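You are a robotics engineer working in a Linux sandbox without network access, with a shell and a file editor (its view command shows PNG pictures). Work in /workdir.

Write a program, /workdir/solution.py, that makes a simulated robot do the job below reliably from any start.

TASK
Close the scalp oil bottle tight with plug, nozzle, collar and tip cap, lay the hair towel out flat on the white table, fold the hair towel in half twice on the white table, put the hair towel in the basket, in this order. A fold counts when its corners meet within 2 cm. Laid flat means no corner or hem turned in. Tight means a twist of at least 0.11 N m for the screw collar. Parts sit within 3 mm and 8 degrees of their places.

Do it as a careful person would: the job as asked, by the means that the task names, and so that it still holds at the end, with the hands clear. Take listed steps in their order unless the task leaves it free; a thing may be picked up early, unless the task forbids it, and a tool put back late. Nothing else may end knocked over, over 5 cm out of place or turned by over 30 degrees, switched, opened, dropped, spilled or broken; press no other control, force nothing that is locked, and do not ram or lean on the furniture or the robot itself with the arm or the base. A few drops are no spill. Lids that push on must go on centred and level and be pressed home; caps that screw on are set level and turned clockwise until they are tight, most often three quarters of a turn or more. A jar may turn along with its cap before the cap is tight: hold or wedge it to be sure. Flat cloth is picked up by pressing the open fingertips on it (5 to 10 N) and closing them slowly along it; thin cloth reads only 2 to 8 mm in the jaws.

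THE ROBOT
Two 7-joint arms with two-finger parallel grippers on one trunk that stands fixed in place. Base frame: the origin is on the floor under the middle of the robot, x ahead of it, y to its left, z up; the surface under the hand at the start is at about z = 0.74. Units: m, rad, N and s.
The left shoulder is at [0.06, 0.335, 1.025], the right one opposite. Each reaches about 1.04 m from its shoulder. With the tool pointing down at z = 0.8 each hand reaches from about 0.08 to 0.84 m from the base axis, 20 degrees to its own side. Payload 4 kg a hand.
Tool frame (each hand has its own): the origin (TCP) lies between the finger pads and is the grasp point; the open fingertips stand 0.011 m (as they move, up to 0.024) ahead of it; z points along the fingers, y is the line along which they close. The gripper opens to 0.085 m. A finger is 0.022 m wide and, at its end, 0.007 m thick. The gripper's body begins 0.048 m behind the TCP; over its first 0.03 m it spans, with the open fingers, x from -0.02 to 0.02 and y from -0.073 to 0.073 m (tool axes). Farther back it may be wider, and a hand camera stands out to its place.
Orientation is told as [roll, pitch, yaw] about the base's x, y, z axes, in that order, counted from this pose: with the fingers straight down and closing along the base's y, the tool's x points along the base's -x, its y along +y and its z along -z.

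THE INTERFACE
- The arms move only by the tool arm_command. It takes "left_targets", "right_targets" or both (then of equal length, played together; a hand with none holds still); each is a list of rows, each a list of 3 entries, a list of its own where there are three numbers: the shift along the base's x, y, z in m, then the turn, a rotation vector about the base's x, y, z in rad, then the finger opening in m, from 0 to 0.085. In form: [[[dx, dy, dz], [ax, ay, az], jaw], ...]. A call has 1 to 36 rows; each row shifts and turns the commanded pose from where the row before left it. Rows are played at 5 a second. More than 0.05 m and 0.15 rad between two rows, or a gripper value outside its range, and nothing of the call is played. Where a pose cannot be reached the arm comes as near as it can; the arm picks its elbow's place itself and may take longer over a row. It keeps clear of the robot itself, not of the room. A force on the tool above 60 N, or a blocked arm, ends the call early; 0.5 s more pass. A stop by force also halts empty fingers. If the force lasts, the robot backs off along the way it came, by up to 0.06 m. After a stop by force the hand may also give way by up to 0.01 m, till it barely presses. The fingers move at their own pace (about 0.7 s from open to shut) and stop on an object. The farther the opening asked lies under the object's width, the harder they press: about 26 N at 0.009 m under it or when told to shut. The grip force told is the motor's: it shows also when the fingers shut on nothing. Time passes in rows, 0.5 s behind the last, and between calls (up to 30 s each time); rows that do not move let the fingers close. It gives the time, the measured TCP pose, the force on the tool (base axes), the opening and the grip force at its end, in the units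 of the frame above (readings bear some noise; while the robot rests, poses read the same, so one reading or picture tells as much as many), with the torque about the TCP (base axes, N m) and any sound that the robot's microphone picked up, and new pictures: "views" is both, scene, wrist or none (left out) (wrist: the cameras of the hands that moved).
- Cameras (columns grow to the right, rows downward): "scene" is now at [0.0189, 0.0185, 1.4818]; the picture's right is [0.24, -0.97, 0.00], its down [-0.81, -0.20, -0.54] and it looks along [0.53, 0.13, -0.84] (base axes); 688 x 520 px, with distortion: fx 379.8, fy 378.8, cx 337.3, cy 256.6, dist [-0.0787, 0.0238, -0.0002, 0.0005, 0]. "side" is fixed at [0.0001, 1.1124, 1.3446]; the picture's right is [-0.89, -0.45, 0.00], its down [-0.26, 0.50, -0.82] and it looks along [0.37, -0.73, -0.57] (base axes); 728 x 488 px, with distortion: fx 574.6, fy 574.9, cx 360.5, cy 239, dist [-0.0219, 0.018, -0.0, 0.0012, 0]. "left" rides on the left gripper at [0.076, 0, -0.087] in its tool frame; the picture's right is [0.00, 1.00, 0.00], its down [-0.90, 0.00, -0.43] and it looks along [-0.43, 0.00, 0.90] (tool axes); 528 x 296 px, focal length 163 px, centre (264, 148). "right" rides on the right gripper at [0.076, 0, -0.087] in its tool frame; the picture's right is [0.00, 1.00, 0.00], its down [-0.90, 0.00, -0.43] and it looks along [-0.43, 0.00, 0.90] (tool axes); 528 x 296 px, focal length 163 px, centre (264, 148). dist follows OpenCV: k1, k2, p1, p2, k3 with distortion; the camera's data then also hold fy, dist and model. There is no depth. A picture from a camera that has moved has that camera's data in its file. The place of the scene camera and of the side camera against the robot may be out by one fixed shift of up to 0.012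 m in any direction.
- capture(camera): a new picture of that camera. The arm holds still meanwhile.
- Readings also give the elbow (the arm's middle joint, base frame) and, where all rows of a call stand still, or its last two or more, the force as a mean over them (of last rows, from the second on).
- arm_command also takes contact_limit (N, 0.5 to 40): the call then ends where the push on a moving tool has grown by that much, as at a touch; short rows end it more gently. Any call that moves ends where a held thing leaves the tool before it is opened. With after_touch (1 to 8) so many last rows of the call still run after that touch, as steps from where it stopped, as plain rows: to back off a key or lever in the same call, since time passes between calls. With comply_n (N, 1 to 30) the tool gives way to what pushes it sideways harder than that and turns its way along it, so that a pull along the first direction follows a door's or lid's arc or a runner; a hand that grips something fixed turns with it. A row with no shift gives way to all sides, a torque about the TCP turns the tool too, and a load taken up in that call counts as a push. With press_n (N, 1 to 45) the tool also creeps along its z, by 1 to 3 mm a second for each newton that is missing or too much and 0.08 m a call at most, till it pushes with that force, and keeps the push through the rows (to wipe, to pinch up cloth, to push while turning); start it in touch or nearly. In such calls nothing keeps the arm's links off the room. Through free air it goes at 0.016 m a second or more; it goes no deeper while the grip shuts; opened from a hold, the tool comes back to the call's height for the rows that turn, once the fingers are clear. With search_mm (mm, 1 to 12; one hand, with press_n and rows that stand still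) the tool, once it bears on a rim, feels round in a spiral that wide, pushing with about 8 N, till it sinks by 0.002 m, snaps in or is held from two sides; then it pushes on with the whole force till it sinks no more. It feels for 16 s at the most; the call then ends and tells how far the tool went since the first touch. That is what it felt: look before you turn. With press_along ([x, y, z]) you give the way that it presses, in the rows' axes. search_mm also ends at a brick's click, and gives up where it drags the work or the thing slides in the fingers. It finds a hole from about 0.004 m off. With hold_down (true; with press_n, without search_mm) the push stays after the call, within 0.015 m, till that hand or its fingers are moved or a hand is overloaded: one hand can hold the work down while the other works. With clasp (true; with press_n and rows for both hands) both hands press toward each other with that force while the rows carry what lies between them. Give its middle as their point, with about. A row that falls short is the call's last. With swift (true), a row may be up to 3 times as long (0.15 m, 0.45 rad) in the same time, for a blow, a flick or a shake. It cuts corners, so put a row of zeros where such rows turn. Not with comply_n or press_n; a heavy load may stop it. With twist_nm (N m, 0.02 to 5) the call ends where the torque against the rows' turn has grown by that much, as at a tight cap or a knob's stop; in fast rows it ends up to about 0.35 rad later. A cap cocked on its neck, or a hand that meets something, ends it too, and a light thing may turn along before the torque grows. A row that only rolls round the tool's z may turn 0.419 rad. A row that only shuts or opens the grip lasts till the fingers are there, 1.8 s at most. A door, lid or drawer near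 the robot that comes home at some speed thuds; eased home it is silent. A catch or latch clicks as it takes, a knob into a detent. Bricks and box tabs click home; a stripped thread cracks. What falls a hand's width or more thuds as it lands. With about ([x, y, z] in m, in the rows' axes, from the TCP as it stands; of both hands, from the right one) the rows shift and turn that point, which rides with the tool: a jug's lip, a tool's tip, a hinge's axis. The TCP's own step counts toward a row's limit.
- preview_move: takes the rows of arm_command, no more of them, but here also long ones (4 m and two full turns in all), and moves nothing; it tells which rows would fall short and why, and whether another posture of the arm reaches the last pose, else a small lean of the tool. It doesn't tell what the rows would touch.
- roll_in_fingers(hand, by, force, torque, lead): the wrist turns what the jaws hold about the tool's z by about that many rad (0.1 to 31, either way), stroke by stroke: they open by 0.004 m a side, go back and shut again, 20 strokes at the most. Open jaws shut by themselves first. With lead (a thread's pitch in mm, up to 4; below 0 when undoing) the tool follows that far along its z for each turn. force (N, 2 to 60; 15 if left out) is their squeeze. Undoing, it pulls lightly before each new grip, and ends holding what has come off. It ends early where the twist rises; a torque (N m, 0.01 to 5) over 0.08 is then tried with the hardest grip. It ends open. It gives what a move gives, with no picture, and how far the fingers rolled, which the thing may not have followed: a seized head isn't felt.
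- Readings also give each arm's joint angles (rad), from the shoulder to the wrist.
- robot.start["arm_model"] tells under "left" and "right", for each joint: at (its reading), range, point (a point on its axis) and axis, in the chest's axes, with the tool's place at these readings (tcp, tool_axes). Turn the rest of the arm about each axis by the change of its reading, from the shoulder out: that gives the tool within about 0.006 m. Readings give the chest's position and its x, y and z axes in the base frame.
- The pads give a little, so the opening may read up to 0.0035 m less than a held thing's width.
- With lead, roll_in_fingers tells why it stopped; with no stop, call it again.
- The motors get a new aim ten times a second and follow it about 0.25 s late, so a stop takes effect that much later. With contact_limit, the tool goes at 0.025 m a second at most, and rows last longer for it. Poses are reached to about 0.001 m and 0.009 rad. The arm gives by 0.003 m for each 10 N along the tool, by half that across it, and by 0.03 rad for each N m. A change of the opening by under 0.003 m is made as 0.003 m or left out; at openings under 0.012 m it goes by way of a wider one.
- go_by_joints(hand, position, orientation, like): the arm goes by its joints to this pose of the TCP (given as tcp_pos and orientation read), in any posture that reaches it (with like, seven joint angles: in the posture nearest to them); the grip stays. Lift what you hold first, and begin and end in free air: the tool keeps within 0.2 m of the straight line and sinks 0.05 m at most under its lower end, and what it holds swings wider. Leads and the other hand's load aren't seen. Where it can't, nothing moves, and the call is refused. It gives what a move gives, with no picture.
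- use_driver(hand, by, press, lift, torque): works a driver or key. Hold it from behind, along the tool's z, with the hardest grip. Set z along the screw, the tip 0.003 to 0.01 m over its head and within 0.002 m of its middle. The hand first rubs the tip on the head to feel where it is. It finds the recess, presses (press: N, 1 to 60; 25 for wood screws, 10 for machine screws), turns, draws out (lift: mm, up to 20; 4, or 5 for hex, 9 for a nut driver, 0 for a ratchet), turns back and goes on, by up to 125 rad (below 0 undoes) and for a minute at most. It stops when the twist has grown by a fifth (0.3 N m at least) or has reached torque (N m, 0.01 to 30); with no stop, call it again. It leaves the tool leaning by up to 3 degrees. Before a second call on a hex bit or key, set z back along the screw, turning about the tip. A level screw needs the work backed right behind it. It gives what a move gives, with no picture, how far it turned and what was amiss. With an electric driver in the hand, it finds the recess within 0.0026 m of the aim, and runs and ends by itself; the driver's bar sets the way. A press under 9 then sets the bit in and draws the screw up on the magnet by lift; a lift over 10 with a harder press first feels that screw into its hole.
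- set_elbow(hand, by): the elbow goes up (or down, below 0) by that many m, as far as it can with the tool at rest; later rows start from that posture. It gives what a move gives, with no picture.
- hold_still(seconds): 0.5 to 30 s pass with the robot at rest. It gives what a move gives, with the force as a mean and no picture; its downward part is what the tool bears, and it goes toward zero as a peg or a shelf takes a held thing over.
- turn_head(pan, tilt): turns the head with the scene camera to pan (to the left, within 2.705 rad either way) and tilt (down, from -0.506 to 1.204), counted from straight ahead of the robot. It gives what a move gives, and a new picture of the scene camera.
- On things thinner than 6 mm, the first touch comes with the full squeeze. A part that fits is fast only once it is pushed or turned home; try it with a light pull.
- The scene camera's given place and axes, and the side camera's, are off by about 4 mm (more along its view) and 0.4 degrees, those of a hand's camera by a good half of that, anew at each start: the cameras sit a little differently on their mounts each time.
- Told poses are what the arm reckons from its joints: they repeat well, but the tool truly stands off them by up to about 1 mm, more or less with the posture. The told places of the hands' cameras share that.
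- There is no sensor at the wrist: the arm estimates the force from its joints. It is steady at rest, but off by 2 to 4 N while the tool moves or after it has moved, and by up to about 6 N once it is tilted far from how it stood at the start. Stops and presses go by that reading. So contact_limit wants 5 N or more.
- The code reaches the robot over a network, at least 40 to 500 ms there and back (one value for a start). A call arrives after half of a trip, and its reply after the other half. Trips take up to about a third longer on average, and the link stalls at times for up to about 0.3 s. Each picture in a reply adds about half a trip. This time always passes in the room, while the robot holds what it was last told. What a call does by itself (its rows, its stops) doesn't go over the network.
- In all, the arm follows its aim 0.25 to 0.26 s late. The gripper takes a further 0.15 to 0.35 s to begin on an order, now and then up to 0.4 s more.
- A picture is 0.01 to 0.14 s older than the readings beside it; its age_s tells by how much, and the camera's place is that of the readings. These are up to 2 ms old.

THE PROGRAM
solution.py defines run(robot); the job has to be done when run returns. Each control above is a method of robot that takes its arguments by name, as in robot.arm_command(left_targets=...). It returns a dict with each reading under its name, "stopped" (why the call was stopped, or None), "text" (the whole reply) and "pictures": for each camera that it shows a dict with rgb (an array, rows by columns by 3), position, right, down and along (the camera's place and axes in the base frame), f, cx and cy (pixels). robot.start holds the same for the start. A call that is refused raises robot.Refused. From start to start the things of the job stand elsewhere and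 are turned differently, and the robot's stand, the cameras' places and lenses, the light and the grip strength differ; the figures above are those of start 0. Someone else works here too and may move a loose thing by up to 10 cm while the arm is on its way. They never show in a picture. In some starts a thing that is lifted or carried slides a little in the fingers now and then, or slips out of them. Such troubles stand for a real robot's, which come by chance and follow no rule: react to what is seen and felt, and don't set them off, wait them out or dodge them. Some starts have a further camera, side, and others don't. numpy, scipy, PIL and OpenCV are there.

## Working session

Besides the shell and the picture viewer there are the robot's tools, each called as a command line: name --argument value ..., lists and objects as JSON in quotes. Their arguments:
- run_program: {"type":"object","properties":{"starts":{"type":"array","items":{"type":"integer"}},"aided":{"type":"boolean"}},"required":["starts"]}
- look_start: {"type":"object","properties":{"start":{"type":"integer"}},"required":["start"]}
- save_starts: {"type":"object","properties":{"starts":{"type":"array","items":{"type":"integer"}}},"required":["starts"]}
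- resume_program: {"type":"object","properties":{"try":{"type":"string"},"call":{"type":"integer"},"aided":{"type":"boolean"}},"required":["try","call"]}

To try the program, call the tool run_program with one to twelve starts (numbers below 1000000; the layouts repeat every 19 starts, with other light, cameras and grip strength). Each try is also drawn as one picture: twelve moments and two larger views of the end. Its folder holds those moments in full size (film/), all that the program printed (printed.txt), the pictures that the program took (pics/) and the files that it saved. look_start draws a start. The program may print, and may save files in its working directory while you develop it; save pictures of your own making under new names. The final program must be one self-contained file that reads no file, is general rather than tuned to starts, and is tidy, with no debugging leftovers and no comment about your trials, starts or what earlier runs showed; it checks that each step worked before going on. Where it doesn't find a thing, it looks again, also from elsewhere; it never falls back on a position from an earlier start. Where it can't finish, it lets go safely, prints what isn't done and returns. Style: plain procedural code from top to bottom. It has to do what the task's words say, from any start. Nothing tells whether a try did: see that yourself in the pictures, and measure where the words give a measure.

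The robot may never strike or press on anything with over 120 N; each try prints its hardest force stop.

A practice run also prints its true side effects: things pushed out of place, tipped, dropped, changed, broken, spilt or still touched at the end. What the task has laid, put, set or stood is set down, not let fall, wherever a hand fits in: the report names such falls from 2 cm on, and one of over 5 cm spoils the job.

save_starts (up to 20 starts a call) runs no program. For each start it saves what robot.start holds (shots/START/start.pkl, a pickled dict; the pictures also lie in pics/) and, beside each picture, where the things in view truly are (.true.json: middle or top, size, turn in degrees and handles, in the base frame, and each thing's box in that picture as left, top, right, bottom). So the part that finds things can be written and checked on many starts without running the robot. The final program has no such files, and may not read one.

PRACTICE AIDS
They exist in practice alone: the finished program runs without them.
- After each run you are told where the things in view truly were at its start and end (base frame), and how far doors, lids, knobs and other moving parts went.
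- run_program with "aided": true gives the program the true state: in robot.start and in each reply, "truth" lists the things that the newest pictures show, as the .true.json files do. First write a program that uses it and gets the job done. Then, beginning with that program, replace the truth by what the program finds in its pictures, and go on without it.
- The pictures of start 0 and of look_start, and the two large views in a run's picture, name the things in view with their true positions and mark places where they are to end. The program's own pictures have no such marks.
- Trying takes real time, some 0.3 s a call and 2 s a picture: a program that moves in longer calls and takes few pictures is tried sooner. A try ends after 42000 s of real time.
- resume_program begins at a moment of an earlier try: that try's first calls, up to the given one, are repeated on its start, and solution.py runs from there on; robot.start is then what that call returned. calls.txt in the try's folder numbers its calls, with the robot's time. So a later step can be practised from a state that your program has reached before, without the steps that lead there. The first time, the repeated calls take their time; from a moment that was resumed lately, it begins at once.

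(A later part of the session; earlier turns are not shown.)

run_program --starts '[123,124,125,126,127,128,129,130,131,132,133,134]' --aided true

```text
start 123: the program ran to its end; ended at 323 s after 89 calls; force stops 0; side effects: none; picture: runs/059_start123/film.png
truly, at the start (base frame, m): scalp oil bottle middle [0.543, 0.455, 0.794], turned -75.0 degrees; nozzle middle [0.483, 0.408, 0.763], turned -75.0 degrees; drip plug middle [0.468, 0.464, 0.753], turned -75.0 degrees; screw collar middle [0.423, 0.394, 0.753], turned -75.0 degrees; tip cap middle [0.41, 0.449, 0.752], turned -75.0 degrees; hair towel middle [0.529, 0.114, 0.766], its own corners [[0.596, 0.186, 0.743], [0.527, 0.128, 0.743], [0.398, 0.189, 0.743], [0.573, 0.066, 0.783]], 20% lying open; white table top [0.665, 0.122, 0.74], turned 90.0 degrees; towel basket top [0.495, -0.238, 0.744], turned -90.0 degrees; small yellow tray middle [0.485, 0.44, 0.745], turned -75.0 degrees; basket middle [0.495, -0.238, 0.762], turned -90.0 degrees
truly, at the end (base frame, m): scalp oil bottle middle [0.543, 0.455, 0.794], turned -75.0 degrees; nozzle middle [0.483, 0.408, 0.763], turned -75.0 degrees; drip plug middle [0.468, 0.464, 0.753], turned -75.0 degrees; screw collar middle [0.423, 0.394, 0.753], turned -75.0 degrees; tip cap middle [0.41, 0.449, 0.752], turned -75.0 degrees; hair towel middle [0.501, -0.24, 0.756], its own corners [[0.4, -0.161, 0.753], [0.4, -0.168, 0.749], [0.395, -0.182, 0.747], [0.4, -0.165, 0.76]], 27% lying open; white table top [0.665, 0.122, 0.74], turned 90.0 degrees; towel basket top [0.495, -0.238, 0.744], turned -90.0 degrees; small yellow tray middle [0.485, 0.44, 0.745], turned -75.0 degrees; basket middle [0.495, -0.238, 0.762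], turned -90.0 degrees; yellow t-shirt middle [0.722, 0.383, 0.772], its own corners (two of the hem, then the upper outer ends) [[0.801, 0.388, 0.741], [0.729, 0.379, 0.741], [0.673, 0.481, 0.741], [0.777, 0.306, 0.741]], the middle of its top edge [0.638, 0.406, 0.745], 21% lying open; mini blender base middle [0.739, -0.153, 0.782], turned -90.0 degrees
The job is done.

start 124: the program ran to its end; ended at 277 s after 87 calls; force stops 0; side effects: none; picture: runs/059_start124/film.png
truly, at the start (base frame, m): scalp oil bottle middle [0.5, 0.528, 0.794], turned -98.0 degrees; nozzle middle [0.427, 0.508, 0.763], turned -98.0 degrees; drip plug middle [0.435, 0.565, 0.753], turned -98.0 degrees; screw collar middle [0.366, 0.518, 0.753], turned -98.0 degrees; tip cap middle [0.375, 0.574, 0.752], turned -98.0 degrees; hair towel middle [0.529, 0.214, 0.766], its own corners [[0.596, 0.286, 0.743], [0.527, 0.228, 0.743], [0.398, 0.289, 0.743], [0.573, 0.166, 0.783]], 20% lying open; white table top [0.665, 0.222, 0.74], turned 90.0 degrees; towel basket top [0.495, -0.138, 0.744], turned -90.0 degrees; small yellow tray middle [0.441, 0.536, 0.745], turned -98.0 degrees; basket middle [0.495, -0.138, 0.762], turned -90.0 degrees
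truly, at the end (base frame, m): scalp oil bottle middle [0.5, 0.528, 0.794], turned -98.0 degrees; nozzle middle [0.427, 0.508, 0.763], turned -98.0 degrees; drip plug middle [0.435, 0.565, 0.753], turned -98.0 degrees; screw collar middle [0.366, 0.518, 0.753], turned -98.0 degrees; tip cap middle [0.375, 0.574, 0.752], turned -98.0 degrees; hair towel middle [0.496, -0.147, 0.756], its own corners [[0.4, -0.062, 0.753], [0.402, -0.063, 0.748], [0.393, -0.074, 0.747], [0.398, -0.071, 0.763]], 27% lying open; white table top [0.665, 0.222, 0.74], turned 90.0 degrees; towel basket top [0.495, -0.138, 0.744], turned -90.0 degrees; small yellow tray middle [0.441, 0.536, 0.745], turned -98.0 degrees; basket middle [0.495, -0.138, 0.762], turned -90.0 degrees; yellow t-shirt middle [0.722, 0.483, 0.772], its own corners (two of the hem, then the upper outer ends) [[0.801, 0.487, 0.741], [0.729, 0.479, 0.741], [0.673, 0.581, 0.741], [0.777, 0.406, 0.741]], the middle of its top edge [0.638, 0.506, 0.745], 21% lying open; mini blender base middle [0.739, -0.053, 0.782], turned -90.0 degrees
The job is done.

start 125: the program ran to its end; ended at 286 s after 88 calls; force stops 0; side effects: none; picture: runs/059_start125/film.png
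truly, at the start (base frame, m): scalp oil bottle middle [0.508, 0.348, 0.794], turned -103.0 degrees; nozzle middle [0.433, 0.334, 0.763], turned -103.0 degrees; drip plug middle [0.445, 0.39, 0.753], turned -103.0 degrees; screw collar middle [0.373, 0.349, 0.753], turned -103.0 degrees; tip cap middle [0.387, 0.403, 0.752], turned -103.0 degrees; hair towel middle [0.529, 0.064, 0.766], its own corners [[0.596, 0.136, 0.743], [0.527, 0.078, 0.743], [0.398, 0.139, 0.743], [0.573, 0.016, 0.783]], 20% lying open; white table top [0.665, 0.072, 0.74], turned 90.0 degrees; towel basket top [0.495, -0.288, 0.744], turned -90.0 degrees; small yellow tray middle [0.449, 0.361, 0.745], turned -103.0 degrees; yellow t-shirt middle [0.722, 0.333, 0.772], its own corners (two of the hem, then the upper outer ends) [[0.801, 0.337, 0.741], [0.729, 0.329, 0.741], [0.673, 0.431, 0.741], [0.777, 0.256, 0.741]], the middle of its top edge [0.638, 0.356, 0.745], 21% lying open
truly, at the end (base frame, m): scalp oil bottle middle [0.508, 0.348, 0.794], turned -103.0 degrees; nozzle middle [0.433, 0.334, 0.763], turned -103.0 degrees; drip plug middle [0.445, 0.39, 0.753], turned -103.0 degrees; screw collar middle [0.373, 0.349, 0.753], turned -103.0 degrees; tip cap middle [0.387, 0.403, 0.752], turned -103.0 degrees; hair towel middle [0.501, -0.296, 0.759], its own corners [[0.385, -0.215, 0.754], [0.387, -0.213, 0.747], [0.432, -0.394, 0.795], [0.386, -0.231, 0.759]], 28% lying open; white table top [0.665, 0.072, 0.74], turned 90.0 degrees; towel basket top [0.495, -0.288, 0.744], turned -90.0 degrees; small yellow tray middle [0.449, 0.361, 0.745], turned -103.0 degrees; basket middle [0.495, -0.288, 0.762], turned -90.0 degrees; yellow t-shirt middle [0.722, 0.333, 0.772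], its own corners (two of the hem, then the upper outer ends) [[0.801, 0.337, 0.741], [0.729, 0.329, 0.741], [0.673, 0.431, 0.741], [0.777, 0.256, 0.741]], the middle of its top edge [0.638, 0.356, 0.745], 21% lying open; mini blender base middle [0.739, -0.203, 0.782], turned -90.0 degrees
The job is done.

start 126: the program ran to its end; ended at 284 s after 88 calls; force stops 0; side effects: none; picture: runs/059_start126/film.png
truly, at the start (base frame, m): scalp oil bottle middle [0.51, 0.457, 0.794], turned -82.0 degrees; nozzle middle [0.445, 0.418, 0.763], turned -82.0 degrees; drip plug middle [0.437, 0.475, 0.753], turned -82.0 degrees; screw collar middle [0.383, 0.411, 0.753], turned -82.0 degrees; tip cap middle [0.377, 0.467, 0.752], turned -82.0 degrees; hair towel middle [0.529, 0.114, 0.766], its own corners [[0.596, 0.186, 0.743], [0.527, 0.128, 0.743], [0.398, 0.189, 0.743], [0.573, 0.066, 0.783]], 20% lying open; white table top [0.665, 0.122, 0.74], turned 90.0 degrees; towel basket top [0.486, -0.233, 0.744], turned -91.0 degrees; small yellow tray middle [0.451, 0.449, 0.745], turned -82.0 degrees; yellow t-shirt middle [0.722, 0.383, 0.772], its own corners (two of the hem, then the upper outer ends) [[0.801, 0.388, 0.741], [0.729, 0.379, 0.741], [0.673, 0.481, 0.741], [0.777, 0.306, 0.741]], the middle of its top edge [0.638, 0.406, 0.745], 21% lying open; basket middle [0.486, -0.233, 0.762], turned -91.0 degrees
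truly, at the end (base frame, m): scalp oil bottle middle [0.51, 0.457, 0.794], turned -82.0 degrees; nozzle middle [0.445, 0.418, 0.763], turned -82.0 degrees; drip plug middle [0.437, 0.475, 0.753], turned -82.0 degrees; screw collar middle [0.383, 0.411, 0.753], turned -82.0 degrees; tip cap middle [0.377, 0.467, 0.752], turned -82.0 degrees; hair towel middle [0.489, -0.23, 0.755], its own corners [[0.38, -0.164, 0.758], [0.38, -0.162, 0.752], [0.384, -0.171, 0.747], [0.376, -0.183, 0.764]], 26% lying open; white table top [0.665, 0.122, 0.74], turned 90.0 degrees; towel basket top [0.486, -0.233, 0.744], turned -91.0 degrees; small yellow tray middle [0.451, 0.449, 0.745], turned -82.0 degrees; basket middle [0.486, -0.233, 0.762], turned -91.0 degrees; yellow t-shirt middle [0.722, 0.383, 0.772], its own corners (two of the hem, then the upper outer ends) [[0.801, 0.388, 0.741], [0.729, 0.379, 0.741], [0.673, 0.481, 0.741], [0.777, 0.306, 0.741]], the middle of its top edge [0.638, 0.406, 0.745], 21% lying open; mini blender base middle [0.739, -0.153, 0.782], turned -90.0 degrees
The job is done.

start 127: the program ran to its end; ended at 267 s after 87 calls; force stops 0; side effects: none; picture: runs/059_start127/film.png
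truly, at the start (base frame, m): scalp oil bottle middle [0.514, 0.553, 0.794], turned -80.0 degrees; nozzle middle [0.451, 0.511, 0.763], turned -80.0 degrees; drip plug middle [0.44, 0.568, 0.753], turned -80.0 degrees; screw collar middle [0.389, 0.502, 0.753], turned -80.0 degrees; tip cap middle [0.381, 0.557, 0.752], turned -80.0 degrees; hair towel middle [0.529, 0.214, 0.766], its own corners [[0.596, 0.286, 0.743], [0.527, 0.228, 0.743], [0.398, 0.289, 0.743], [0.573, 0.166, 0.783]], 20% lying open; white table top [0.665, 0.222, 0.74], turned 90.0 degrees; towel basket top [0.484, -0.136, 0.744], turned -91.0 degrees; small yellow tray middle [0.455, 0.542, 0.745], turned -80.0 degrees; basket middle [0.484, -0.136, 0.762], turned -91.0 degrees; yellow t-shirt middle [0.722, 0.483, 0.772], its own corners (two of the hem, then the upper outer ends) [[0.801, 0.487, 0.741], [0.729, 0.479, 0.741], [0.673, 0.581, 0.741], [0.777, 0.406, 0.741]], the middle of its top edge [0.638, 0.506, 0.745], 21% lying open
truly, at the end (base frame, m): scalp oil bottle middle [0.514, 0.553, 0.794], turned -80.0 degrees; nozzle middle [0.451, 0.511, 0.763], turned -80.0 degrees; drip plug middle [0.44, 0.568, 0.753], turned -80.0 degrees; screw collar middle [0.389, 0.502, 0.753], turned -80.0 degrees; tip cap middle [0.381, 0.557, 0.752], turned -80.0 degrees; hair towel middle [0.475, -0.144, 0.757], its own corners [[0.379, -0.062, 0.754], [0.375, -0.066, 0.749], [0.376, -0.078, 0.747], [0.38, -0.068, 0.763]], 27% lying open; white table top [0.665, 0.222, 0.74], turned 90.0 degrees; towel basket top [0.484, -0.136, 0.744], turned -91.0 degrees; small yellow tray middle [0.455, 0.542, 0.745], turned -80.0 degrees; basket middle [0.484, -0.136, 0.762], turned -91.0 degrees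; yellow t-shirt middle [0.722, 0.483, 0.772], its own corners (two of the hem, then the upper outer ends) [[0.801, 0.487, 0.741], [0.729, 0.479, 0.741], [0.673, 0.581, 0.741], [0.777, 0.406, 0.741]], the middle of its top edge [0.638, 0.506, 0.745], 21% lying open; mini blender base middle [0.739, -0.053, 0.782], turned -90.0 degrees
The job is done.

start 128: the program ran to its end; ended at 305 s after 87 calls; force stops 0; side effects: none; picture: runs/059_start128/film.png
truly, at the start (base frame, m): scalp oil bottle middle [0.64, 0.533, 0.794], turned -86.0 degrees; nozzle middle [0.572, 0.497, 0.763], turned -86.0 degrees; drip plug middle [0.568, 0.555, 0.753], turned -86.0 degrees; screw collar middle [0.51, 0.495, 0.753], turned -86.0 degrees; tip cap middle [0.508, 0.551, 0.752], turned -86.0 degrees; hair towel middle [0.629, 0.214, 0.766], its own corners [[0.696, 0.286, 0.743], [0.627, 0.228, 0.743], [0.498, 0.289, 0.743], [0.673, 0.166, 0.783]], 20% lying open; white table top [0.765, 0.222, 0.74], turned 90.0 degrees; towel basket top [0.595, -0.138, 0.744], turned -90.0 degrees; small yellow tray middle [0.58, 0.528, 0.745], turned -86.0 degrees; yellow t-shirt middle [0.822, 0.483, 0.772], its own corners (two of the hem, then the upper outer ends) [[0.901, 0.487, 0.741], [0.829, 0.479, 0.741], [0.773, 0.581, 0.741], [0.877, 0.406, 0.741]], the middle of its top edge [0.738, 0.506, 0.745], 21% lying open; basket middle [0.595, -0.138, 0.762], turned -90.0 degrees
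truly, at the end (base frame, m): scalp oil bottle middle [0.64, 0.533, 0.794], turned -86.0 degrees; nozzle middle [0.572, 0.497, 0.763], turned -86.0 degrees; drip plug middle [0.568, 0.555, 0.753], turned -86.0 degrees; screw collar middle [0.51, 0.495, 0.753], turned -86.0 degrees; tip cap middle [0.508, 0.551, 0.752], turned -86.0 degrees; hair towel middle [0.597, -0.15, 0.756], its own corners [[0.502, -0.065, 0.749], [0.498, -0.075, 0.749], [0.493, -0.087, 0.747], [0.498, -0.077, 0.767]], 27% lying open; white table top [0.765, 0.222, 0.74], turned 90.0 degrees; towel basket top [0.595, -0.138, 0.744], turned -90.0 degrees; small yellow tray middle [0.58, 0.528, 0.745], turned -86.0 degrees; basket middle [0.595, -0.138, 0.762], turned -90.0 degrees; mini blender base middle [0.839, -0.053, 0.782], turned -90.0 degrees; yellow t-shirt middle [0.822, 0.483, 0.772], its own corners (two of the hem, then the upper outer ends) [[0.901, 0.487, 0.741], [0.829, 0.479, 0.741], [0.773, 0.581, 0.741], [0.877, 0.406, 0.741]], the middle of its top edge [0.738, 0.506, 0.745], 21% lying open
The job is done.

start 129: the program ran to its end; ended at 321 s after 96 calls; force stops 0; side effects: none; picture: runs/059_start129/film.png
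truly, at the start (base frame, m): scalp oil bottle middle [0.548, 0.555, 0.794], turned -101.0 degrees; nozzle middle [0.474, 0.54, 0.763], turned -101.0 degrees; drip plug middle [0.485, 0.597, 0.753], turned -101.0 degrees; screw collar middle [0.413, 0.554, 0.753], turned -101.0 degrees; tip cap middle [0.427, 0.609, 0.752], turned -101.0 degrees; hair towel middle [0.529, 0.264, 0.766], its own corners [[0.596, 0.336, 0.743], [0.527, 0.278, 0.743], [0.398, 0.339, 0.743], [0.573, 0.216, 0.783]], 20% lying open; white table top [0.665, 0.272, 0.74], turned 90.0 degrees; towel basket top [0.495, -0.088, 0.744], turned -90.0 degrees; basket middle [0.495, -0.088, 0.762], turned -90.0 degrees; small yellow tray middle [0.49, 0.567, 0.745], turned -101.0 degrees; mini blender base middle [0.739, -0.003, 0.782], turned -90.0 degrees
truly, at the end (base frame, m): scalp oil bottle middle [0.548, 0.555, 0.794], turned -101.0 degrees; nozzle middle [0.474, 0.54, 0.763], turned -101.0 degrees; drip plug middle [0.485, 0.597, 0.753], turned -101.0 degrees; screw collar middle [0.413, 0.554, 0.753], turned -101.0 degrees; tip cap middle [0.427, 0.609, 0.752], turned -101.0 degrees; hair towel middle [0.581, 0.258, 0.764], its own corners [[0.582, 0.308, 0.743], [0.584, 0.254, 0.748], [0.471, 0.289, 0.744], [0.553, 0.34, 0.743]], 22% lying open; white table top [0.665, 0.272, 0.74], turned 90.0 degrees; towel basket top [0.495, -0.088, 0.744], turned -90.0 degrees; basket middle [0.495, -0.088, 0.762], turned -90.0 degrees; yellow t-shirt middle [0.722, 0.533, 0.772], its own corners (two of the hem, then the upper outer ends) [[0.801, 0.537, 0.741], [0.729, 0.529, 0.741], [0.673, 0.631, 0.741], [0.777, 0.456, 0.741]], the middle of its top edge [0.638, 0.556, 0.745], 21% lying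 open; small yellow tray middle [0.49, 0.567, 0.745], turned -101.0 degrees; mini blender base middle [0.739, -0.003, 0.782], turned -90.0 degrees; leaflet middle [0.924, 0.512, 0.873], turned -90.0 degrees; leaflet middle [0.924, 0.032, 0.873], turned -90.0 degrees; brush cushion middle [0.583, -0.447, 0.746], turned -5.0 degrees
Not done: close the bottle, lay the towel out flat, fold it twice, put it in the basket.

start 130: the program ran to its end; ended at 293 s after 87 calls; force stops 0; side effects: none; picture: runs/059_start130/film.png
truly, at the start (base frame, m): scalp oil bottle middle [0.516, 0.475, 0.794], turned -85.0 degrees; nozzle middle [0.449, 0.439, 0.763], turned -85.0 degrees; drip plug middle [0.444, 0.497, 0.753], turned -85.0 degrees; screw collar middle [0.387, 0.435, 0.753], turned -85.0 degrees; tip cap middle [0.384, 0.491, 0.752], turned -85.0 degrees; hair towel middle [0.529, 0.164, 0.766], its own corners [[0.596, 0.236, 0.743], [0.527, 0.178, 0.743], [0.398, 0.239, 0.743], [0.573, 0.116, 0.783]], 20% lying open; white table top [0.665, 0.172, 0.74], turned 90.0 degrees; towel basket top [0.495, -0.188, 0.744], turned -90.0 degrees; small yellow tray middle [0.456, 0.47, 0.745], turned -85.0 degrees; basket middle [0.495, -0.188, 0.762], turned -90.0 degrees; yellow t-shirt middle [0.722, 0.433, 0.772], its own corners (two of the hem, then the upper outer ends) [[0.801, 0.437, 0.741], [0.729, 0.429, 0.741], [0.673, 0.531, 0.741], [0.777, 0.356, 0.741]], the middle of its top edge [0.638, 0.456, 0.745], 21% lying open
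truly, at the end (base frame, m): scalp oil bottle middle [0.516, 0.475, 0.794], turned -85.0 degrees; nozzle middle [0.449, 0.439, 0.763], turned -85.0 degrees; drip plug middle [0.444, 0.497, 0.753], turned -85.0 degrees; screw collar middle [0.387, 0.435, 0.753], turned -85.0 degrees; tip cap middle [0.384, 0.491, 0.752], turned -85.0 degrees; hair towel middle [0.501, -0.186, 0.755], its own corners [[0.398, -0.114, 0.759], [0.397, -0.111, 0.748], [0.394, -0.126, 0.747], [0.396, -0.122, 0.766]], 27% lying open; white table top [0.665, 0.172, 0.74], turned 90.0 degrees; towel basket top [0.495, -0.188, 0.744], turned -90.0 degrees; small yellow tray middle [0.456, 0.47, 0.745], turned -85.0 degrees; basket middle [0.495, -0.188, 0.762], turned -90.0 degrees; yellow t-shirt middle [0.722, 0.433, 0.772], its own corners (two of the hem, then the upper outer ends) [[0.801, 0.437, 0.741], [0.729, 0.429, 0.741], [0.673, 0.531, 0.741], [0.777, 0.356, 0.741]], the middle of its top edge [0.638, 0.456, 0.745], 21% lying open; mini blender base middle [0.739, -0.103, 0.782], turned -90.0 degrees
The job is done.

start 131: the program ran to its end; ended at 339 s after 101 calls; force stops 0; side effects: none; picture: runs/059_start131/film.png
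truly, at the start (base frame, m): scalp oil bottle middle [0.614, 0.529, 0.794], turned -92.0 degrees; nozzle middle [0.543, 0.501, 0.763], turned -92.0 degrees; drip plug middle [0.544, 0.559, 0.753], turned -92.0 degrees; screw collar middle [0.481, 0.505, 0.753], turned -92.0 degrees; tip cap middle [0.484, 0.561, 0.752], turned -92.0 degrees; hair towel middle [0.629, 0.214, 0.766], its own corners [[0.696, 0.286, 0.743], [0.627, 0.228, 0.743], [0.498, 0.289, 0.743], [0.673, 0.166, 0.783]], 20% lying open; white table top [0.765, 0.222, 0.74], turned 90.0 degrees; towel basket top [0.595, -0.138, 0.744], turned -90.0 degrees; small yellow tray middle [0.554, 0.531, 0.745], turned -92.0 degrees; yellow t-shirt middle [0.822, 0.483, 0.772], its own corners (two of the hem, then the upper outer ends) [[0.901, 0.487, 0.741], [0.829, 0.479, 0.741], [0.773, 0.581, 0.741], [0.877, 0.406, 0.741]], the middle of its top edge [0.738, 0.506, 0.745], 21% lying open
truly, at the end (base frame, m): scalp oil bottle middle [0.614, 0.529, 0.794], turned -92.0 degrees; nozzle middle [0.543, 0.501, 0.763], turned -92.0 degrees; drip plug middle [0.544, 0.559, 0.753], turned -92.0 degrees; screw collar middle [0.481, 0.505, 0.753], turned -92.0 degrees; tip cap middle [0.484, 0.561, 0.752], turned -92.0 degrees; hair towel middle [0.605, -0.143, 0.756], its own corners [[0.5, -0.066, 0.75], [0.501, -0.076, 0.748], [0.502, -0.087, 0.747], [0.496, -0.079, 0.77]], 27% lying open; white table top [0.765, 0.222, 0.74], turned 90.0 degrees; towel basket top [0.595, -0.138, 0.744], turned -90.0 degrees; small yellow tray middle [0.554, 0.531, 0.745], turned -92.0 degrees; basket middle [0.595, -0.138, 0.762], turned -90.0 degrees; mini blender base middle [0.839, -0.053, 0.782], turned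 -90.0 degrees; yellow t-shirt middle [0.822, 0.483, 0.772], its own corners (two of the hem, then the upper outer ends) [[0.901, 0.487, 0.741], [0.829, 0.479, 0.741], [0.773, 0.581, 0.741], [0.877, 0.406, 0.741]], the middle of its top edge [0.738, 0.506, 0.745], 21% lying open
The job is done.

start 132: the program ran to its end; ended at 310 s after 88 calls; force stops 0; side effects: none; picture: runs/059_start132/film.png
truly, at the start (base frame, m): scalp oil bottle middle [0.552, 0.437, 0.794], turned -80.0 degrees; nozzle middle [0.488, 0.395, 0.763], turned -80.0 degrees; drip plug middle [0.478, 0.452, 0.753], turned -80.0 degrees; screw collar middle [0.427, 0.386, 0.753], turned -80.0 degrees; tip cap middle [0.419, 0.441, 0.752], turned -80.0 degrees; hair towel middle [0.529, 0.114, 0.766], its own corners [[0.596, 0.186, 0.743], [0.527, 0.128, 0.743], [0.398, 0.189, 0.743], [0.573, 0.066, 0.783]], 20% lying open; white table top [0.665, 0.122, 0.74], turned 90.0 degrees; towel basket top [0.495, -0.238, 0.744], turned -90.0 degrees; small yellow tray middle [0.493, 0.426, 0.745], turned -80.0 degrees; yellow t-shirt middle [0.722, 0.383, 0.772], its own corners (two of the hem, then the upper outer ends) [[0.801, 0.387, 0.741], [0.729, 0.379, 0.741], [0.673, 0.481, 0.741], [0.777, 0.306, 0.741]], the middle of its top edge [0.638, 0.406, 0.745], 21% lying open
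truly, at the end (base frame, m): scalp oil bottle middle [0.552, 0.437, 0.794], turned -80.0 degrees; nozzle middle [0.488, 0.395, 0.763], turned -80.0 degrees; drip plug middle [0.478, 0.452, 0.753], turned -80.0 degrees; screw collar middle [0.427, 0.386, 0.753], turned -80.0 degrees; tip cap middle [0.419, 0.441, 0.752], turned -80.0 degrees; hair towel middle [0.499, -0.24, 0.755], its own corners [[0.401, -0.16, 0.754], [0.403, -0.161, 0.747], [0.395, -0.172, 0.747], [0.399, -0.17, 0.764]], 27% lying open; white table top [0.665, 0.122, 0.74], turned 90.0 degrees; towel basket top [0.495, -0.238, 0.744], turned -90.0 degrees; small yellow tray middle [0.493, 0.426, 0.745], turned -80.0 degrees; basket middle [0.495, -0.238, 0.762], turned -90.0 degrees; yellow t-shirt middle [0.722, 0.383, 0.772], its own corners (two of the hem, then the upper outer ends) [[0.801, 0.387, 0.741], [0.729, 0.379, 0.741], [0.673, 0.481, 0.741], [0.777, 0.306, 0.741]], the middle of its top edge [0.638, 0.406, 0.745], 21% lying open; mini blender base middle [0.739, -0.153, 0.782], turned -90.0 degrees
The job is done.

start 133: the program ran to its end; ended at 288 s after 88 calls; force stops 0; side effects: none; picture: runs/059_start133/film.png
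truly, at the start (base frame, m): scalp oil bottle middle [0.564, 0.478, 0.794], turned -93.0 degrees; nozzle middle [0.492, 0.452, 0.763], turned -93.0 degrees; drip plug middle [0.496, 0.51, 0.753], turned -93.0 degrees; screw collar middle [0.431, 0.457, 0.753], turned -93.0 degrees; tip cap middle [0.436, 0.513, 0.752], turned -93.0 degrees; hair towel middle [0.529, 0.164, 0.766], its own corners [[0.596, 0.236, 0.743], [0.527, 0.178, 0.743], [0.398, 0.239, 0.743], [0.573, 0.116, 0.783]], 20% lying open; towel basket top [0.495, -0.188, 0.744], turned -90.0 degrees; small yellow tray middle [0.504, 0.481, 0.745], turned -93.0 degrees; basket middle [0.495, -0.188, 0.762], turned -90.0 degrees
truly, at the end (base frame, m): scalp oil bottle middle [0.564, 0.478, 0.794], turned -93.0 degrees; nozzle middle [0.492, 0.452, 0.763], turned -93.0 degrees; drip plug middle [0.496, 0.51, 0.753], turned -93.0 degrees; screw collar middle [0.431, 0.457, 0.753], turned -93.0 degrees; tip cap middle [0.436, 0.513, 0.752], turned -93.0 degrees; hair towel middle [0.505, -0.201, 0.758], its own corners [[0.398, -0.116, 0.753], [0.398, -0.13, 0.747], [0.428, -0.144, 0.747], [0.393, -0.137, 0.757]], 28% lying open; white table top [0.665, 0.172, 0.74], turned 90.0 degrees; towel basket top [0.495, -0.188, 0.744], turned -90.0 degrees; small yellow tray middle [0.504, 0.481, 0.745], turned -93.0 degrees; basket middle [0.495, -0.188, 0.762], turned -90.0 degrees; yellow t-shirt middle [0.722, 0.433, 0.772], its own corners (two of the hem, then the upper outer ends) [[0.801, 0.437, 0.741], [0.729, 0.429, 0.741], [0.673, 0.531, 0.741], [0.777, 0.356, 0.741]], the middle of its top edge [0.638, 0.456, 0.745], 21% lying open; mini blender base middle [0.739, -0.103, 0.782], turned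 -90.0 degrees
The job is done.

start 134: the program ran to its end; ended at 299 s after 87 calls; force stops 0; side effects: none; picture: runs/059_start134/film.png
truly, at the start (base frame, m): scalp oil bottle middle [0.496, 0.367, 0.794], turned -94.0 degrees; nozzle middle [0.424, 0.342, 0.763], turned -94.0 degrees; drip plug middle [0.428, 0.399, 0.753], turned -94.0 degrees; screw collar middle [0.362, 0.348, 0.753], turned -94.0 degrees; tip cap middle [0.368, 0.404, 0.752], turned -94.0 degrees; hair towel middle [0.529, 0.064, 0.766], its own corners [[0.596, 0.136, 0.743], [0.527, 0.078, 0.743], [0.398, 0.139, 0.743], [0.573, 0.016, 0.783]], 20% lying open; white table top [0.665, 0.072, 0.74], turned 90.0 degrees; towel basket top [0.495, -0.288, 0.744], turned -90.0 degrees; small yellow tray middle [0.436, 0.371, 0.745], turned -94.0 degrees; yellow t-shirt middle [0.722, 0.333, 0.772], its own corners (two of the hem, then the upper outer ends) [[0.801, 0.338, 0.741], [0.729, 0.329, 0.741], [0.673, 0.431, 0.741], [0.777, 0.256, 0.741]], the middle of its top edge [0.638, 0.356, 0.745], 21% lying open; basket middle [0.495, -0.288, 0.762], turned -90.0 degrees
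truly, at the end (base frame, m): scalp oil bottle middle [0.496, 0.367, 0.794], turned -94.0 degrees; nozzle middle [0.424, 0.342, 0.763], turned -94.0 degrees; drip plug middle [0.428, 0.399, 0.753], turned -94.0 degrees; screw collar middle [0.362, 0.348, 0.753], turned -94.0 degrees; tip cap middle [0.368, 0.404, 0.752], turned -94.0 degrees; hair towel middle [0.497, -0.289, 0.755], its own corners [[0.399, -0.206, 0.755], [0.399, -0.208, 0.749], [0.394, -0.22, 0.747], [0.395, -0.225, 0.764]], 27% lying open; white table top [0.665, 0.072, 0.74], turned 90.0 degrees; towel basket top [0.495, -0.288, 0.744], turned -90.0 degrees; small yellow tray middle [0.436, 0.371, 0.745], turned -94.0 degrees; basket middle [0.495, -0.288, 0.762], turned -90.0 degrees; yellow t-shirt middle [0.722, 0.333, 0.772], its own corners (two of the hem, then the upper outer ends) [[0.801, 0.338, 0.741], [0.729, 0.329, 0.741], [0.673, 0.431, 0.741], [0.777, 0.256, 0.741]], the middle of its top edge [0.638, 0.356, 0.745], 21% lying open; mini blender base middle [0.739, -0.203, 0.782], turned -90.0 degrees
The job is done.
```

```bash
cd /workdir; python3 tools/t36.py 059 | cut -c1-240; python3 tools/t38.py 059 | cut -c1-200
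```

```text
123 1 T D N? STOP STOP L FLAT@195 o2103 D1[225,296,218,305],0066 D2[23,155,219,156],007 
     F1 L[1,13] R[-8,16] 
     F2 w8.4 z[10,11] land w6.3 tcp[23,-18] -> x[-1,-2,10] y[14,26,25] z[3,8,12,17] =27 ST[8.0, 3.0] 
     S43 w14.7 z[-24,-18,-11,28] land w11.9 z[-24,-17,-10,28] -> x[5,5,5] y[14,21,17] z[7,9,13,20] =22   dx[6,7,-5] dy[0,-5,-8]
124 0 T D N? L FLAT@166 o2103 D1[223,299,22,306],0046 D2[234,156,222,155],0075 
     F1 L[-2,13] R[-4,17] 
     F2 w6.8 z[-6,-2] land w5.3 tcp[21,-26] -> x[-2,-3,3] y[12,10,6] z[3,7,14,20] =12 ST[1.5, 12.0] 
     S43 w14.5 z[-25,-19,-13,30] land w12.8 z[-26,-19,-13,30] -> x[9,7,5] y[11,12,3] z[7,8,13,23] =14   dx[11,10,2] dy[-1,2,-3]
125 1 T D N? L FLAT@177 o2103 D1[226,298,218,304],0072 D2[229,149,224,152],0066 
     F1 L[-6,11] R[-6,10] 
     F2 w7.6 z[14,7] land w6.8 tcp[16,-29] -> x[-6,-9,-2] y[12,13,5] z[-12,-4,14,20] =16 ST[5.0, 8.0] 
     S43 w12.0 z[-25,-24,-3,27] land w10.4 z[3,-24,-1,28] -> x[-45,-47,-46] y[181,179,163] z[55,7,14,19] =187   dx[-39,-38,-44] dy[169,166,158]
126 2 T D N? STOP L FLAT@169 o2103 D1[222,298,221,304],0045 D2[23,148,224,154],006 
     F1 L[-4,9] R[-1,11] 
     F2 w7.2 z[11,-11] land w6.8 tcp[20,-32] -> x[-3,-5,1] y[9,8,-9] z[3,8,16,21] =18 ST[8.5, 22.0] 
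     S43 w13.3 z[-24,-20,-14,20] land w11.5 z[-26,-18,-12,19] -> x[-4,-4,-8] y[9,7,-12] z[7,12,18,24] =21   dx[-1,1,-9] dy[0,-1,-3]
127 2 T D N? L FLAT@158 o2103 D1[226,299,219,308],0046 D2[229,155,223,156],007 
     F1 L[-1,13] R[-4,15] 
     F2 w6.1 z[3,-4] land w5.7 tcp[24,-23] -> x[-2,0,10] y[13,19,11] z[3,8,13,20] =19 ST[9.0, 7.0] 
     S43 w13.3 z[-25,-24,-9,25] land w11.8 z[-24,-23,-7,26] -> x[-1,3,4] y[12,16,10] z[7,9,14,23] =16   dx[1,3,-6] dy[-1,-3,-1]
128 0 T D N? L FLAT@184 o2103 D1[222,297,222,306],0051 D2[237,154,22,162],0079 
     F1 L[-3,11] R[-1,13] 
     F2 w5.9 z[2,-3] land w5.5 tcp[21,-26] -> x[-3,-1,3] y[11,18,10] z[3,9,15,21] =18 ST[2.5, 10.5] 
     S43 w12.3 z[-28,-26,-26,26] land w11.2 z[-28,-27,-28,28] -> x[5,9,5] y[12,22,10] z[7,9,9,27] =24   dx[8,10,2] dy[1,4,0]
129 2 T D N? L FLAT@164 o2103 D1[228,299,22,311],0099 D2[237,148,208,164],0289 T T CAP STOP 
     F1 L[2,12] R[-6,12] 
     F2 w5.1 z[9,6] land w5.1 tcp[19,-19] -> x[-1,-10,8] y[11,26,-48] z[3,7,12,37] =76
130 2 T D N? L FLAT@181 o2103 D1[223,296,22,306],0052 D2[233,148,222,156],0065 
     F1 L[-2,12] R[0,14] 
     F2 w7.7 z[7,-19] land w7.2 tcp[22,-27] -> x[-2,-2,5] y[13,15,7] z[3,12,18,26] =15 ST[9.0, 10.5] 
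     S43 w13.1 z[-25,-22,-3,30] land w12.0 z[-24,-21,-2,32] -> x[3,4,2] y[15,12,4] z[7,8,19,26] =15   dx[5,6,-3] dy[2,-3,-3]
131 1 T D L N L FLAT@223 o2103 D1[224,298,22,306],0049 D2[233,152,223,158],0074 
     F1 L[-1,11] R[-4,15] 
     F2 w9.2 z[12,-18] land w7.3 tcp[21,-29] -> x[-1,-2,2] y[11,18,10] z[3,9,14,25] =18 ST[1.0, 8.5] 
     S43 w15.2 z[-26,-25,-25,27] land w11.6 z[-27,-26,-28,29] -> x[-1,-2,-6] y[11,21,8] z[7,8,10,30] =21   dx[0,0,-8] dy[0,3,-2]
132 0 T D N? L FLAT@188 o2103 D1[222,297,219,309],0045 D2[235,153,222,161],0077 
     F1 L[-2,13] R[-2,16] 
     F2 w6.4 z[-6,-10] land w4.8 tcp[23,-17] -> x[-2,-2,3] y[16,15,7] z[3,11,16,21] =16 ST[4.0, 18.0] 
     S43 w12.5 z[-25,-22,-10,30] land w11.6 z[-25,-22,-8,30] -> x[8,6,4] y[11,12,2] z[7,7,14,24] =14   dx[10,8,1] dy[-5,-3,-5]
133 2 T D N? STOP L FLAT@173 o2103 D1[22,299,223,3,],005 D2[233,15,226,161],0069 
     F1 L[-4,7] R[1,9] 
     F2 w8.8 z[9,-8] land w7.6 tcp[22,-30] -> x[-4,-2,-5] y[8,24,6] z[3,8,12,20] =24 ST[0.0, 17.0] 
     S43 w14.4 z[-27,-21,-5,-3] land w11.5 z[-31,-19,-3,-1] -> x[-30,-30,-35] y[14,28,7] z[7,7,13,17] =41   dx[-26,-28,-30] dy[6,4,1]
134 0 T D N? L FLAT@179 o2103 D1[22,297,221,305],0035 D2[235,151,224,156],0073 
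     F1 L[-5,11] R[1,14] 
     F2 w6.3 z[-6,-9] land w4.8 tcp[19,-30] -> x[-5,-3,-2] y[11,10,-6] z[3,8,14,21] =17 ST[2.5, 22.0] 
     S43 w13.2 z[-24,-23,-14,24] land w12.0 z[-24,-22,-13,26] -> x[5,5,1] y[12,14,-5] z[7,9,15,24] =19   dx[10,8,3] dy[1,4,1]
059 132 2103 1 L13 R16 W292 wp6.4 wr4.8 wl6.9 g 27 42 t 23 -17 y [16 15  7] x [-2 -2  3] rel [32 24] [[-27,2,-8],[-21,-1,-10]]
059 134 2103 1 L11 R14 W294 wp6.3 wr4.8 wl11.5 g 29 41 t 19 -30 y [11 10 -6] x [-5 -3 -2] rel [40 24] [[-25,3,-6],[-22,0,-9]]
059 129 2103 1 L12 R12 W294 wp5.1 wr5.1 wl6.6 g 23 45 t 19 -19 y [ 11  26 -48] x [ -1 -10   8] rel [ 45 -29] [[-24,0,8],[-12,-2,5]]
059 124 2103 1 L13 R17 W294 wp6.8 wr5.3 wl7.1 g 23 43 t 21 -26 y [12 10  6] x [-2 -3  3] rel [36 32] [[-24,2,-6],[-13,-1,-2]]
059 128 2103 1 L11 R13 W294 wp5.9 wr5.5 wl6.8 g 29 42 t 21 -26 y [11 18 10] x [-3 -1  3] rel [44 36] [[-26,1,1],[-23,-1,-5]]
059 127 2103 1 L13 R15 W295 wp6.1 wr5.7 wl6.8 g 26 46 t 24 -23 y [13 19 11] x [-2  0 10] rel [42 34] [[-26,2,6],[-18,-1,-2]]
059 123 2103 1 L13 R16 W292 wp8.4 wr6.3 wl7.7 g 22 47 t 23 -18 y [14 26 25] x [-1 -2 10] rel [44 43] [[-21,3,10],[4,-2,11]]
059 125 2103 1 L11 R10 W292 wp7.6 wr6.8 wl8.0 g 25 45 t 16 -29 y [12 13  5] x [-6 -9 -2] rel [42 34] [[-20,2,14],[-17,-1,7]]
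059 126 2103 1 L9 R11 W295 wp7.2 wr6.8 wl13.0 g 28 44 t 20 -32 y [ 9  8 -9] x [-3 -5  1] rel [40 23] [[-22,1,12],[-17,0,-10]]
059 130 2103 1 L12 R14 W294 wp7.7 wr7.2 wl13.6 g 30 44 t 22 -27 y [13 15  7] x [-2 -2  5] rel [42 34] [[-24,-1,7],[-21,-2,-20]]
059 131 2103 1 L11 R15 W296 wp9.2 wr7.3 wl7.9 g 25 48 t 21 -29 y [11 18 10] x [-1 -2  2] rel [47 39] [[-24,-3,9],[-20,0,-21]]
059 133 2103 1 L7 R9 W293 wp8.8 wr7.6 wl7.2 g 28 46 t 22 -30 y [ 8 24  6] x [-4 -2 -5] rel [54 36] [[-26,-8,10],[-15,-2,-7]]
```

```bash
cd /workdir && grep -n -A200 "^FLAT" runs/059_start125/log.txt | cut -c1-230 | grep -v "quad\|gaps" | head -60; ls runs/059_start125/pics | tail -24 | tr '\n' ' '
```

```text
51:FLAT 176.6
54-pinched t 188.0 r 1918 l [0.3211, 0.1589, 0.7672, -1.538, -0.0039, -0.0021] F [2.3, -0.6, 9.4] w 0.0044 34.6
55-pinched t 188.0 r 1918 r [0.3215, -0.0815, 0.767, -1.547, 0.0003, -0.013] F [4.0, -1.1, 7.7] w 0.0044 34.1
56-carry 189.0 [([0.317, 0.16, 0.791, -1.54, -0.002, 0.005], 0.0044, [-0.5, -1.5, -2.1]), ([0.317, -0.086, 0.792, -1.548, -0.0, 0.006], 0.0044, [1.0, 0.6, -2.5])]
57-carry 193.7 [([0.259, 0.152, 1.203, -1.562, 0.003, -0.005], 0.0044, [-0.1, 0.4, 0.3]), ([0.252, -0.091, 1.203, -1.564, 0.004, 0.005], 0.0044, [0.6, -1.6, -1.5])]
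58-carry 204.7 [([0.529, 0.152, 0.915, -1.564, 0.005, -0.002], 0.0044, [2.6, 1.1, 0.5]), ([0.521, -0.092, 0.916, -1.58, -0.005, 0.002], 0.0044, [1.0, -0.8, -1.5])]
59-   carried 204.7 [[518, -116, 892], [527, 179, 891], [291, 177, 739], [294, -114, 751]] 0.62 top 0.911
62-AIM [0.33   0.0411] 0.071
63-carry 209.8 [([0.323, 0.164, 0.802, -1.491, 0.002, 0.002], 0.0044, [1.2, -0.1, -0.6]), ([0.334, -0.081, 0.801, -1.503, -0.005, -0.0], 0.0044, [1.3, 0.2, 0.0])]
64-   look 6 216.0 [[288, -105, 746], [285, 188, 736], [291, 177, 729], [294, -115, 748]] 0.52 top 0.759
66-FOLD1 216.0
67-shape? 1 [0.226 0.298 0.218 0.304] 0.0072
70-pinched t 229.8 r 2352 l [0.4892, -0.0675, 0.7699, -3.1308, 0.0541, -0.0084] F [1.0, -3.9, 12.2] w 0.0104 31.9
71-pinched t 229.8 r 2352 r [0.3187, -0.0697, 0.7691, 0.0051, 0.07, -0.0026] F [2.1, -5.2, 10.8] w 0.0076 10.6
72-   PINCHED F2 tcp [319.0, -70.0, 769.0] w 0.0076 229.8 [[298, -70, 783], [286, 183, 737], [290, 172, 730], [302, -72, 776]] 0.44 top 0.784
73-SHORT 231.0 left [0.487, -0.065, 0.795, -3.131, -0.0, -0.0] [-0.002, 0.004, -0.01, -0.0, 0.009, 0.011] [0.693, 0.909, -0.093, 1.312, 0.091, 0.937, -0.813]
74-carry 231.0 [([0.485, -0.061, 0.785, -3.131, 0.009, 0.011], 0.008, [0.5, -1.2, 0.2]), ([0.314, -0.07, 0.79, 0.003, -0.007, 0.003], 0.0068, [0.3, -0.8, -2.0])]
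75-carry 233.6 [([0.486, 0.035, 0.866, -3.133, 0.0, 0.0], 0.008, [0.0, 1.0, -2.1]), ([0.315, 0.03, 0.864, 0.016, -0.007, 0.002], 0.0068, [0.3, -1.5, -1.8])]
76-   carried 233.6 [[294, 31, 879], [286, 183, 737], [290, 172, 730], [298, 28, 872]] 0.3 top 0.879
79-AIM [0.3919 0.1518] -0.042
80-carry 237.2 [([0.477, 0.15, 0.785, -3.173, -0.005, -0.002], 0.0084, [1.4, -1.0, 1.7]), ([0.306, 0.152, 0.784, -0.042, 0.008, -0.002], 0.0068, [1.3, -2.5, 0.5])]
81-   LANDED F2 tcp [306.0, 152.0, 784.0] w 0.0068 237.2 [[286, 154, 798], [285, 192, 737], [290, 181, 729], [289, 151, 791]] 0.25 top 0.798
82-   LEFT F2 tcp [306.0, 170.0, 880.0] w 0.0488 241.3 [[280, 190, 754], [283, 189, 736], [289, 177, 728], [287, 182, 760]] 0.27 top 0.786
83-   look 7 247.1 [[280, 190, 754], [283, 189, 736], [289, 177, 728], [287, 182, 760]] 0.27 top 0.786
85-FOLD2 247.1
86-shape? 2 [0.229 0.149 0.224 0.152] 0.0066
88-   STAGGER [5.0, 8.0] 249.6 [[280, 190, 754], [283, 189, 736], [289, 177, 728], [287, 182, 760]] 0.27 top 0.786
89-MEET True
90-   look 8 253.3 [[280, 190, 754], [283, 189, 736], [289, 177, 728], [287, 182, 760]] 0.27 top 0.786
92-shape? 2 [0.228 0.07  0.228 0.079] 0.0109
93-   in basket? (np.float64(0.2830000000000007), np.False_)
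94-   dish (0.31, 0.23) (array([ 0.49774919, -0.28939206]), np.float64(-0.03490658503988659)) 0.59
96-pinched t 264.4 r 2595 r [0.3252, 0.1503, 0.772, -2.0005, -0.0902, -0.2259] F [0.0, -1.6, 15.6] w 0.012 32.3
97-   PINCHED S43 tcp [325.0, 150.0, 772.0] w 0.012 264.4 [[329, 169, 769], [334, 167, 748], [321, 172, 747], [319, 162, 799]] 0.24 top 0.799
98-SHORT 265.4 right [0.318, 0.152, 0.795, -2.0, 0.0, -0.0] [-0.001, -0.001, -0.01, 0.005, -0.011, 0.005] [1.286, 0.862, 0.365, 1.468, -0.354, 0.89, 0.339]
99-carry 265.4 [([0.316, 0.151, 0.785, -1.995, -0.011, 0.005], 0.0108, [1.1, -0.2, -1.5])]
100-carry 271.6 [([0.631, -0.355, 1.047, -2.037, 0.006, 0.007], 0.0104, [1.2, 0.2, -2.3])]
101-carry 279.2 [([0.436, -0.258, 0.792, -2.037, -0.004, 0.0], 0.0104, [1.2, -0.5, -0.3])]
102-   LANDED S43 tcp [436.0, -258.0, 792.0] w 0.0104 279.2 [[441, -239, 791], [441, -240, 768], [432, -394, 795], [437, -249, 820]] 0.25 top 0.82
103-   LEFT S43 tcp [422.0, -252.0, 889.0] w 0.0467 283.0 [[385, -215, 754], [387, -213, 747], [432, -394, 795], [386, -231, 759]] 0.28 top 0.795
104-   look 9 285.7 [[385, -215, 754], [387, -213, 747], [432, -394, 795], [386, -231, 759]] 0.28 top 0.795
106-shape? 2 [0.185 0.141 0.233 0.191] 0.0198
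107-   in basket? (np.float64(0.0012748124946247025), np.False_)
097_right.json 097_right.png 098_left.json 098_left.png 098_right.json 098_right.png 100_left.json 100_left.png 101_left.json 101_left.png 101_right.json 101_right.png 102_right.json 102_right.png 106_right.json 106_right.png 112_right.json 112_right.png 115_right.json 115_right.png 116_left.json 116_left.png 116_right.json 116_right.png 
```

```bash
cd /workdir && grep -n -A200 "^FOLD2" runs/059_start133/log.txt | cut -c1-230 | grep -v "quad" | head -30; ls runs/059_start133/pics | tail -24 | tr '\n' ' '; cat tools/mont.py
```

```text
88:FOLD2 247.7
89-shape? 2 [0.233 0.15  0.226 0.161] 0.0069
90-   gaps [-5.   1.5  0.5  0. ] [350.2 301.9]
91-   STAGGER [0.0, 17.0] 250.2 [[352, 302, 752], [350, 286, 748], [354, 278, 743], [349, 284, 760]] 0.27 top 0.776
92-MEET True
93-   look 8 253.4 [[352, 302, 752], [350, 286, 748], [354, 278, 743], [349, 284, 760]] 0.27 top 0.776
95-shape? 2 [0.234 0.069 0.23  0.074] 0.0109
96-   in basket? (np.float64(0.2830000000000007), np.False_)
97-   dish (0.31, 0.23) (array([ 0.50080954, -0.18853358]), np.float64(0.0)) 0.77
98-   gaps [-2.5  1.5 -0.5  0. ] [348.6 302. ]
99-pinched t 265.3 r 2646 r [0.3927, 0.2626, 0.7718, -2.0131, -0.0958, -0.2235] F [-0.5, 2.2, 16.2] w 0.0144 25.4
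100-   PINCHED S43 tcp [393.0, 263.0, 772.0] w 0.0144 265.3 [[396, 283, 767], [395, 270, 751], [393, 263, 745], [392, 270, 769]] 0.25 top 0.788
101-SHORT 266.9 right [0.385, 0.262, 0.795, -2.013, 0.0, -0.0] [-0.001, -0.004, -0.013, 0.004, -0.008, 0.011] [1.138, 1.133, 0.22, 0.808, -0.216, 1.23, 0.164]
102-carry 266.9 [([0.383, 0.258, 0.782, -2.009, -0.008, 0.011], 0.0121, [0.3, -0.2, 0.1])]
103-carry 273.2 [([0.635, -0.249, 1.045, -2.005, 0.0, 0.0], 0.0115, [0.1, 2.1, -2.1])]
104-carry 280.7 [([0.44, -0.16, 0.792, -2.005, -0.005, -0.002], 0.0115, [2.1, 0.8, -0.4])]
105-   LANDED S43 tcp [440.0, -160.0, 792.0] w 0.0115 280.7 [[443, -140, 789], [439, -151, 773], [432, -149, 761], [440, -153, 791]] 0.25 top 0.807
106-   LEFT S43 tcp [425.0, -154.0, 889.0] w 0.0472 285.0 [[398, -116, 753], [398, -130, 747], [428, -144, 747], [393, -137, 757]] 0.28 top 0.779
107-   look 9 287.9 [[398, -116, 753], [398, -130, 747], [428, -144, 747], [393, -137, 757]] 0.28 top 0.779
109-shape? 2 [0.226 0.154 0.221 0.161] 0.0122
110-   in basket? (np.float64(-0.021000000000000255), np.True_)
097_right.json 097_right.png 098_left.json 098_left.png 098_right.json 098_right.png 099_left.json 099_left.png 100_left.json 100_left.png 100_right.json 100_right.png 101_right.json 101_right.png 105_right.json 105_right.png 111_right.json 111_right.png 114_right.json 114_right.png 115_left.json 115_left.png 115_right.json 115_right.png import cv2,sys,numpy as np,argparse
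a=argparse.ArgumentParser(); a.add_argument('files',nargs='+'); a.add_argument('-c',type=int,default=3); a.add_argument('-s',type=float,default=1); a.add_argument('-x',default=None); a.add_argument('-o',default='v/a.png')
a=a.parse_args()
ims=[]
for f in a.files:
    im=cv2.imread(f)
    if a.x:
        l,t,r,b=map(int,a.x.split(',')); im=im[t:b,l:r]
    im=cv2.resize(im,None,fx=a.s,fy=a.s,interpolation=cv2.INTER_CUBIC if a.s>1 else cv2.INTER_AREA)
    p=f.split('/'); cv2.putText(im,(p[1] if len(p)>2 else '')+' '+p[-1][:-4],(3,12),0,0.42,(0,0,255),1)
    ims.append(im)
H=max(i.shape[0] for i in ims); W=max(i.shape[1] for i in ims)
ims=[cv2.copyMakeBorder(i,0,H-i.shape[0],0,W-i.shape[1],0) for i in ims]
c=min(a.c,len(ims))
while len(ims)%c: ims.append(ims[0]*0)
cv2.imwrite(a.o,np.vstack([np.hstack(ims[j:j+c]) for j in range(0,len(ims),c)]))
```

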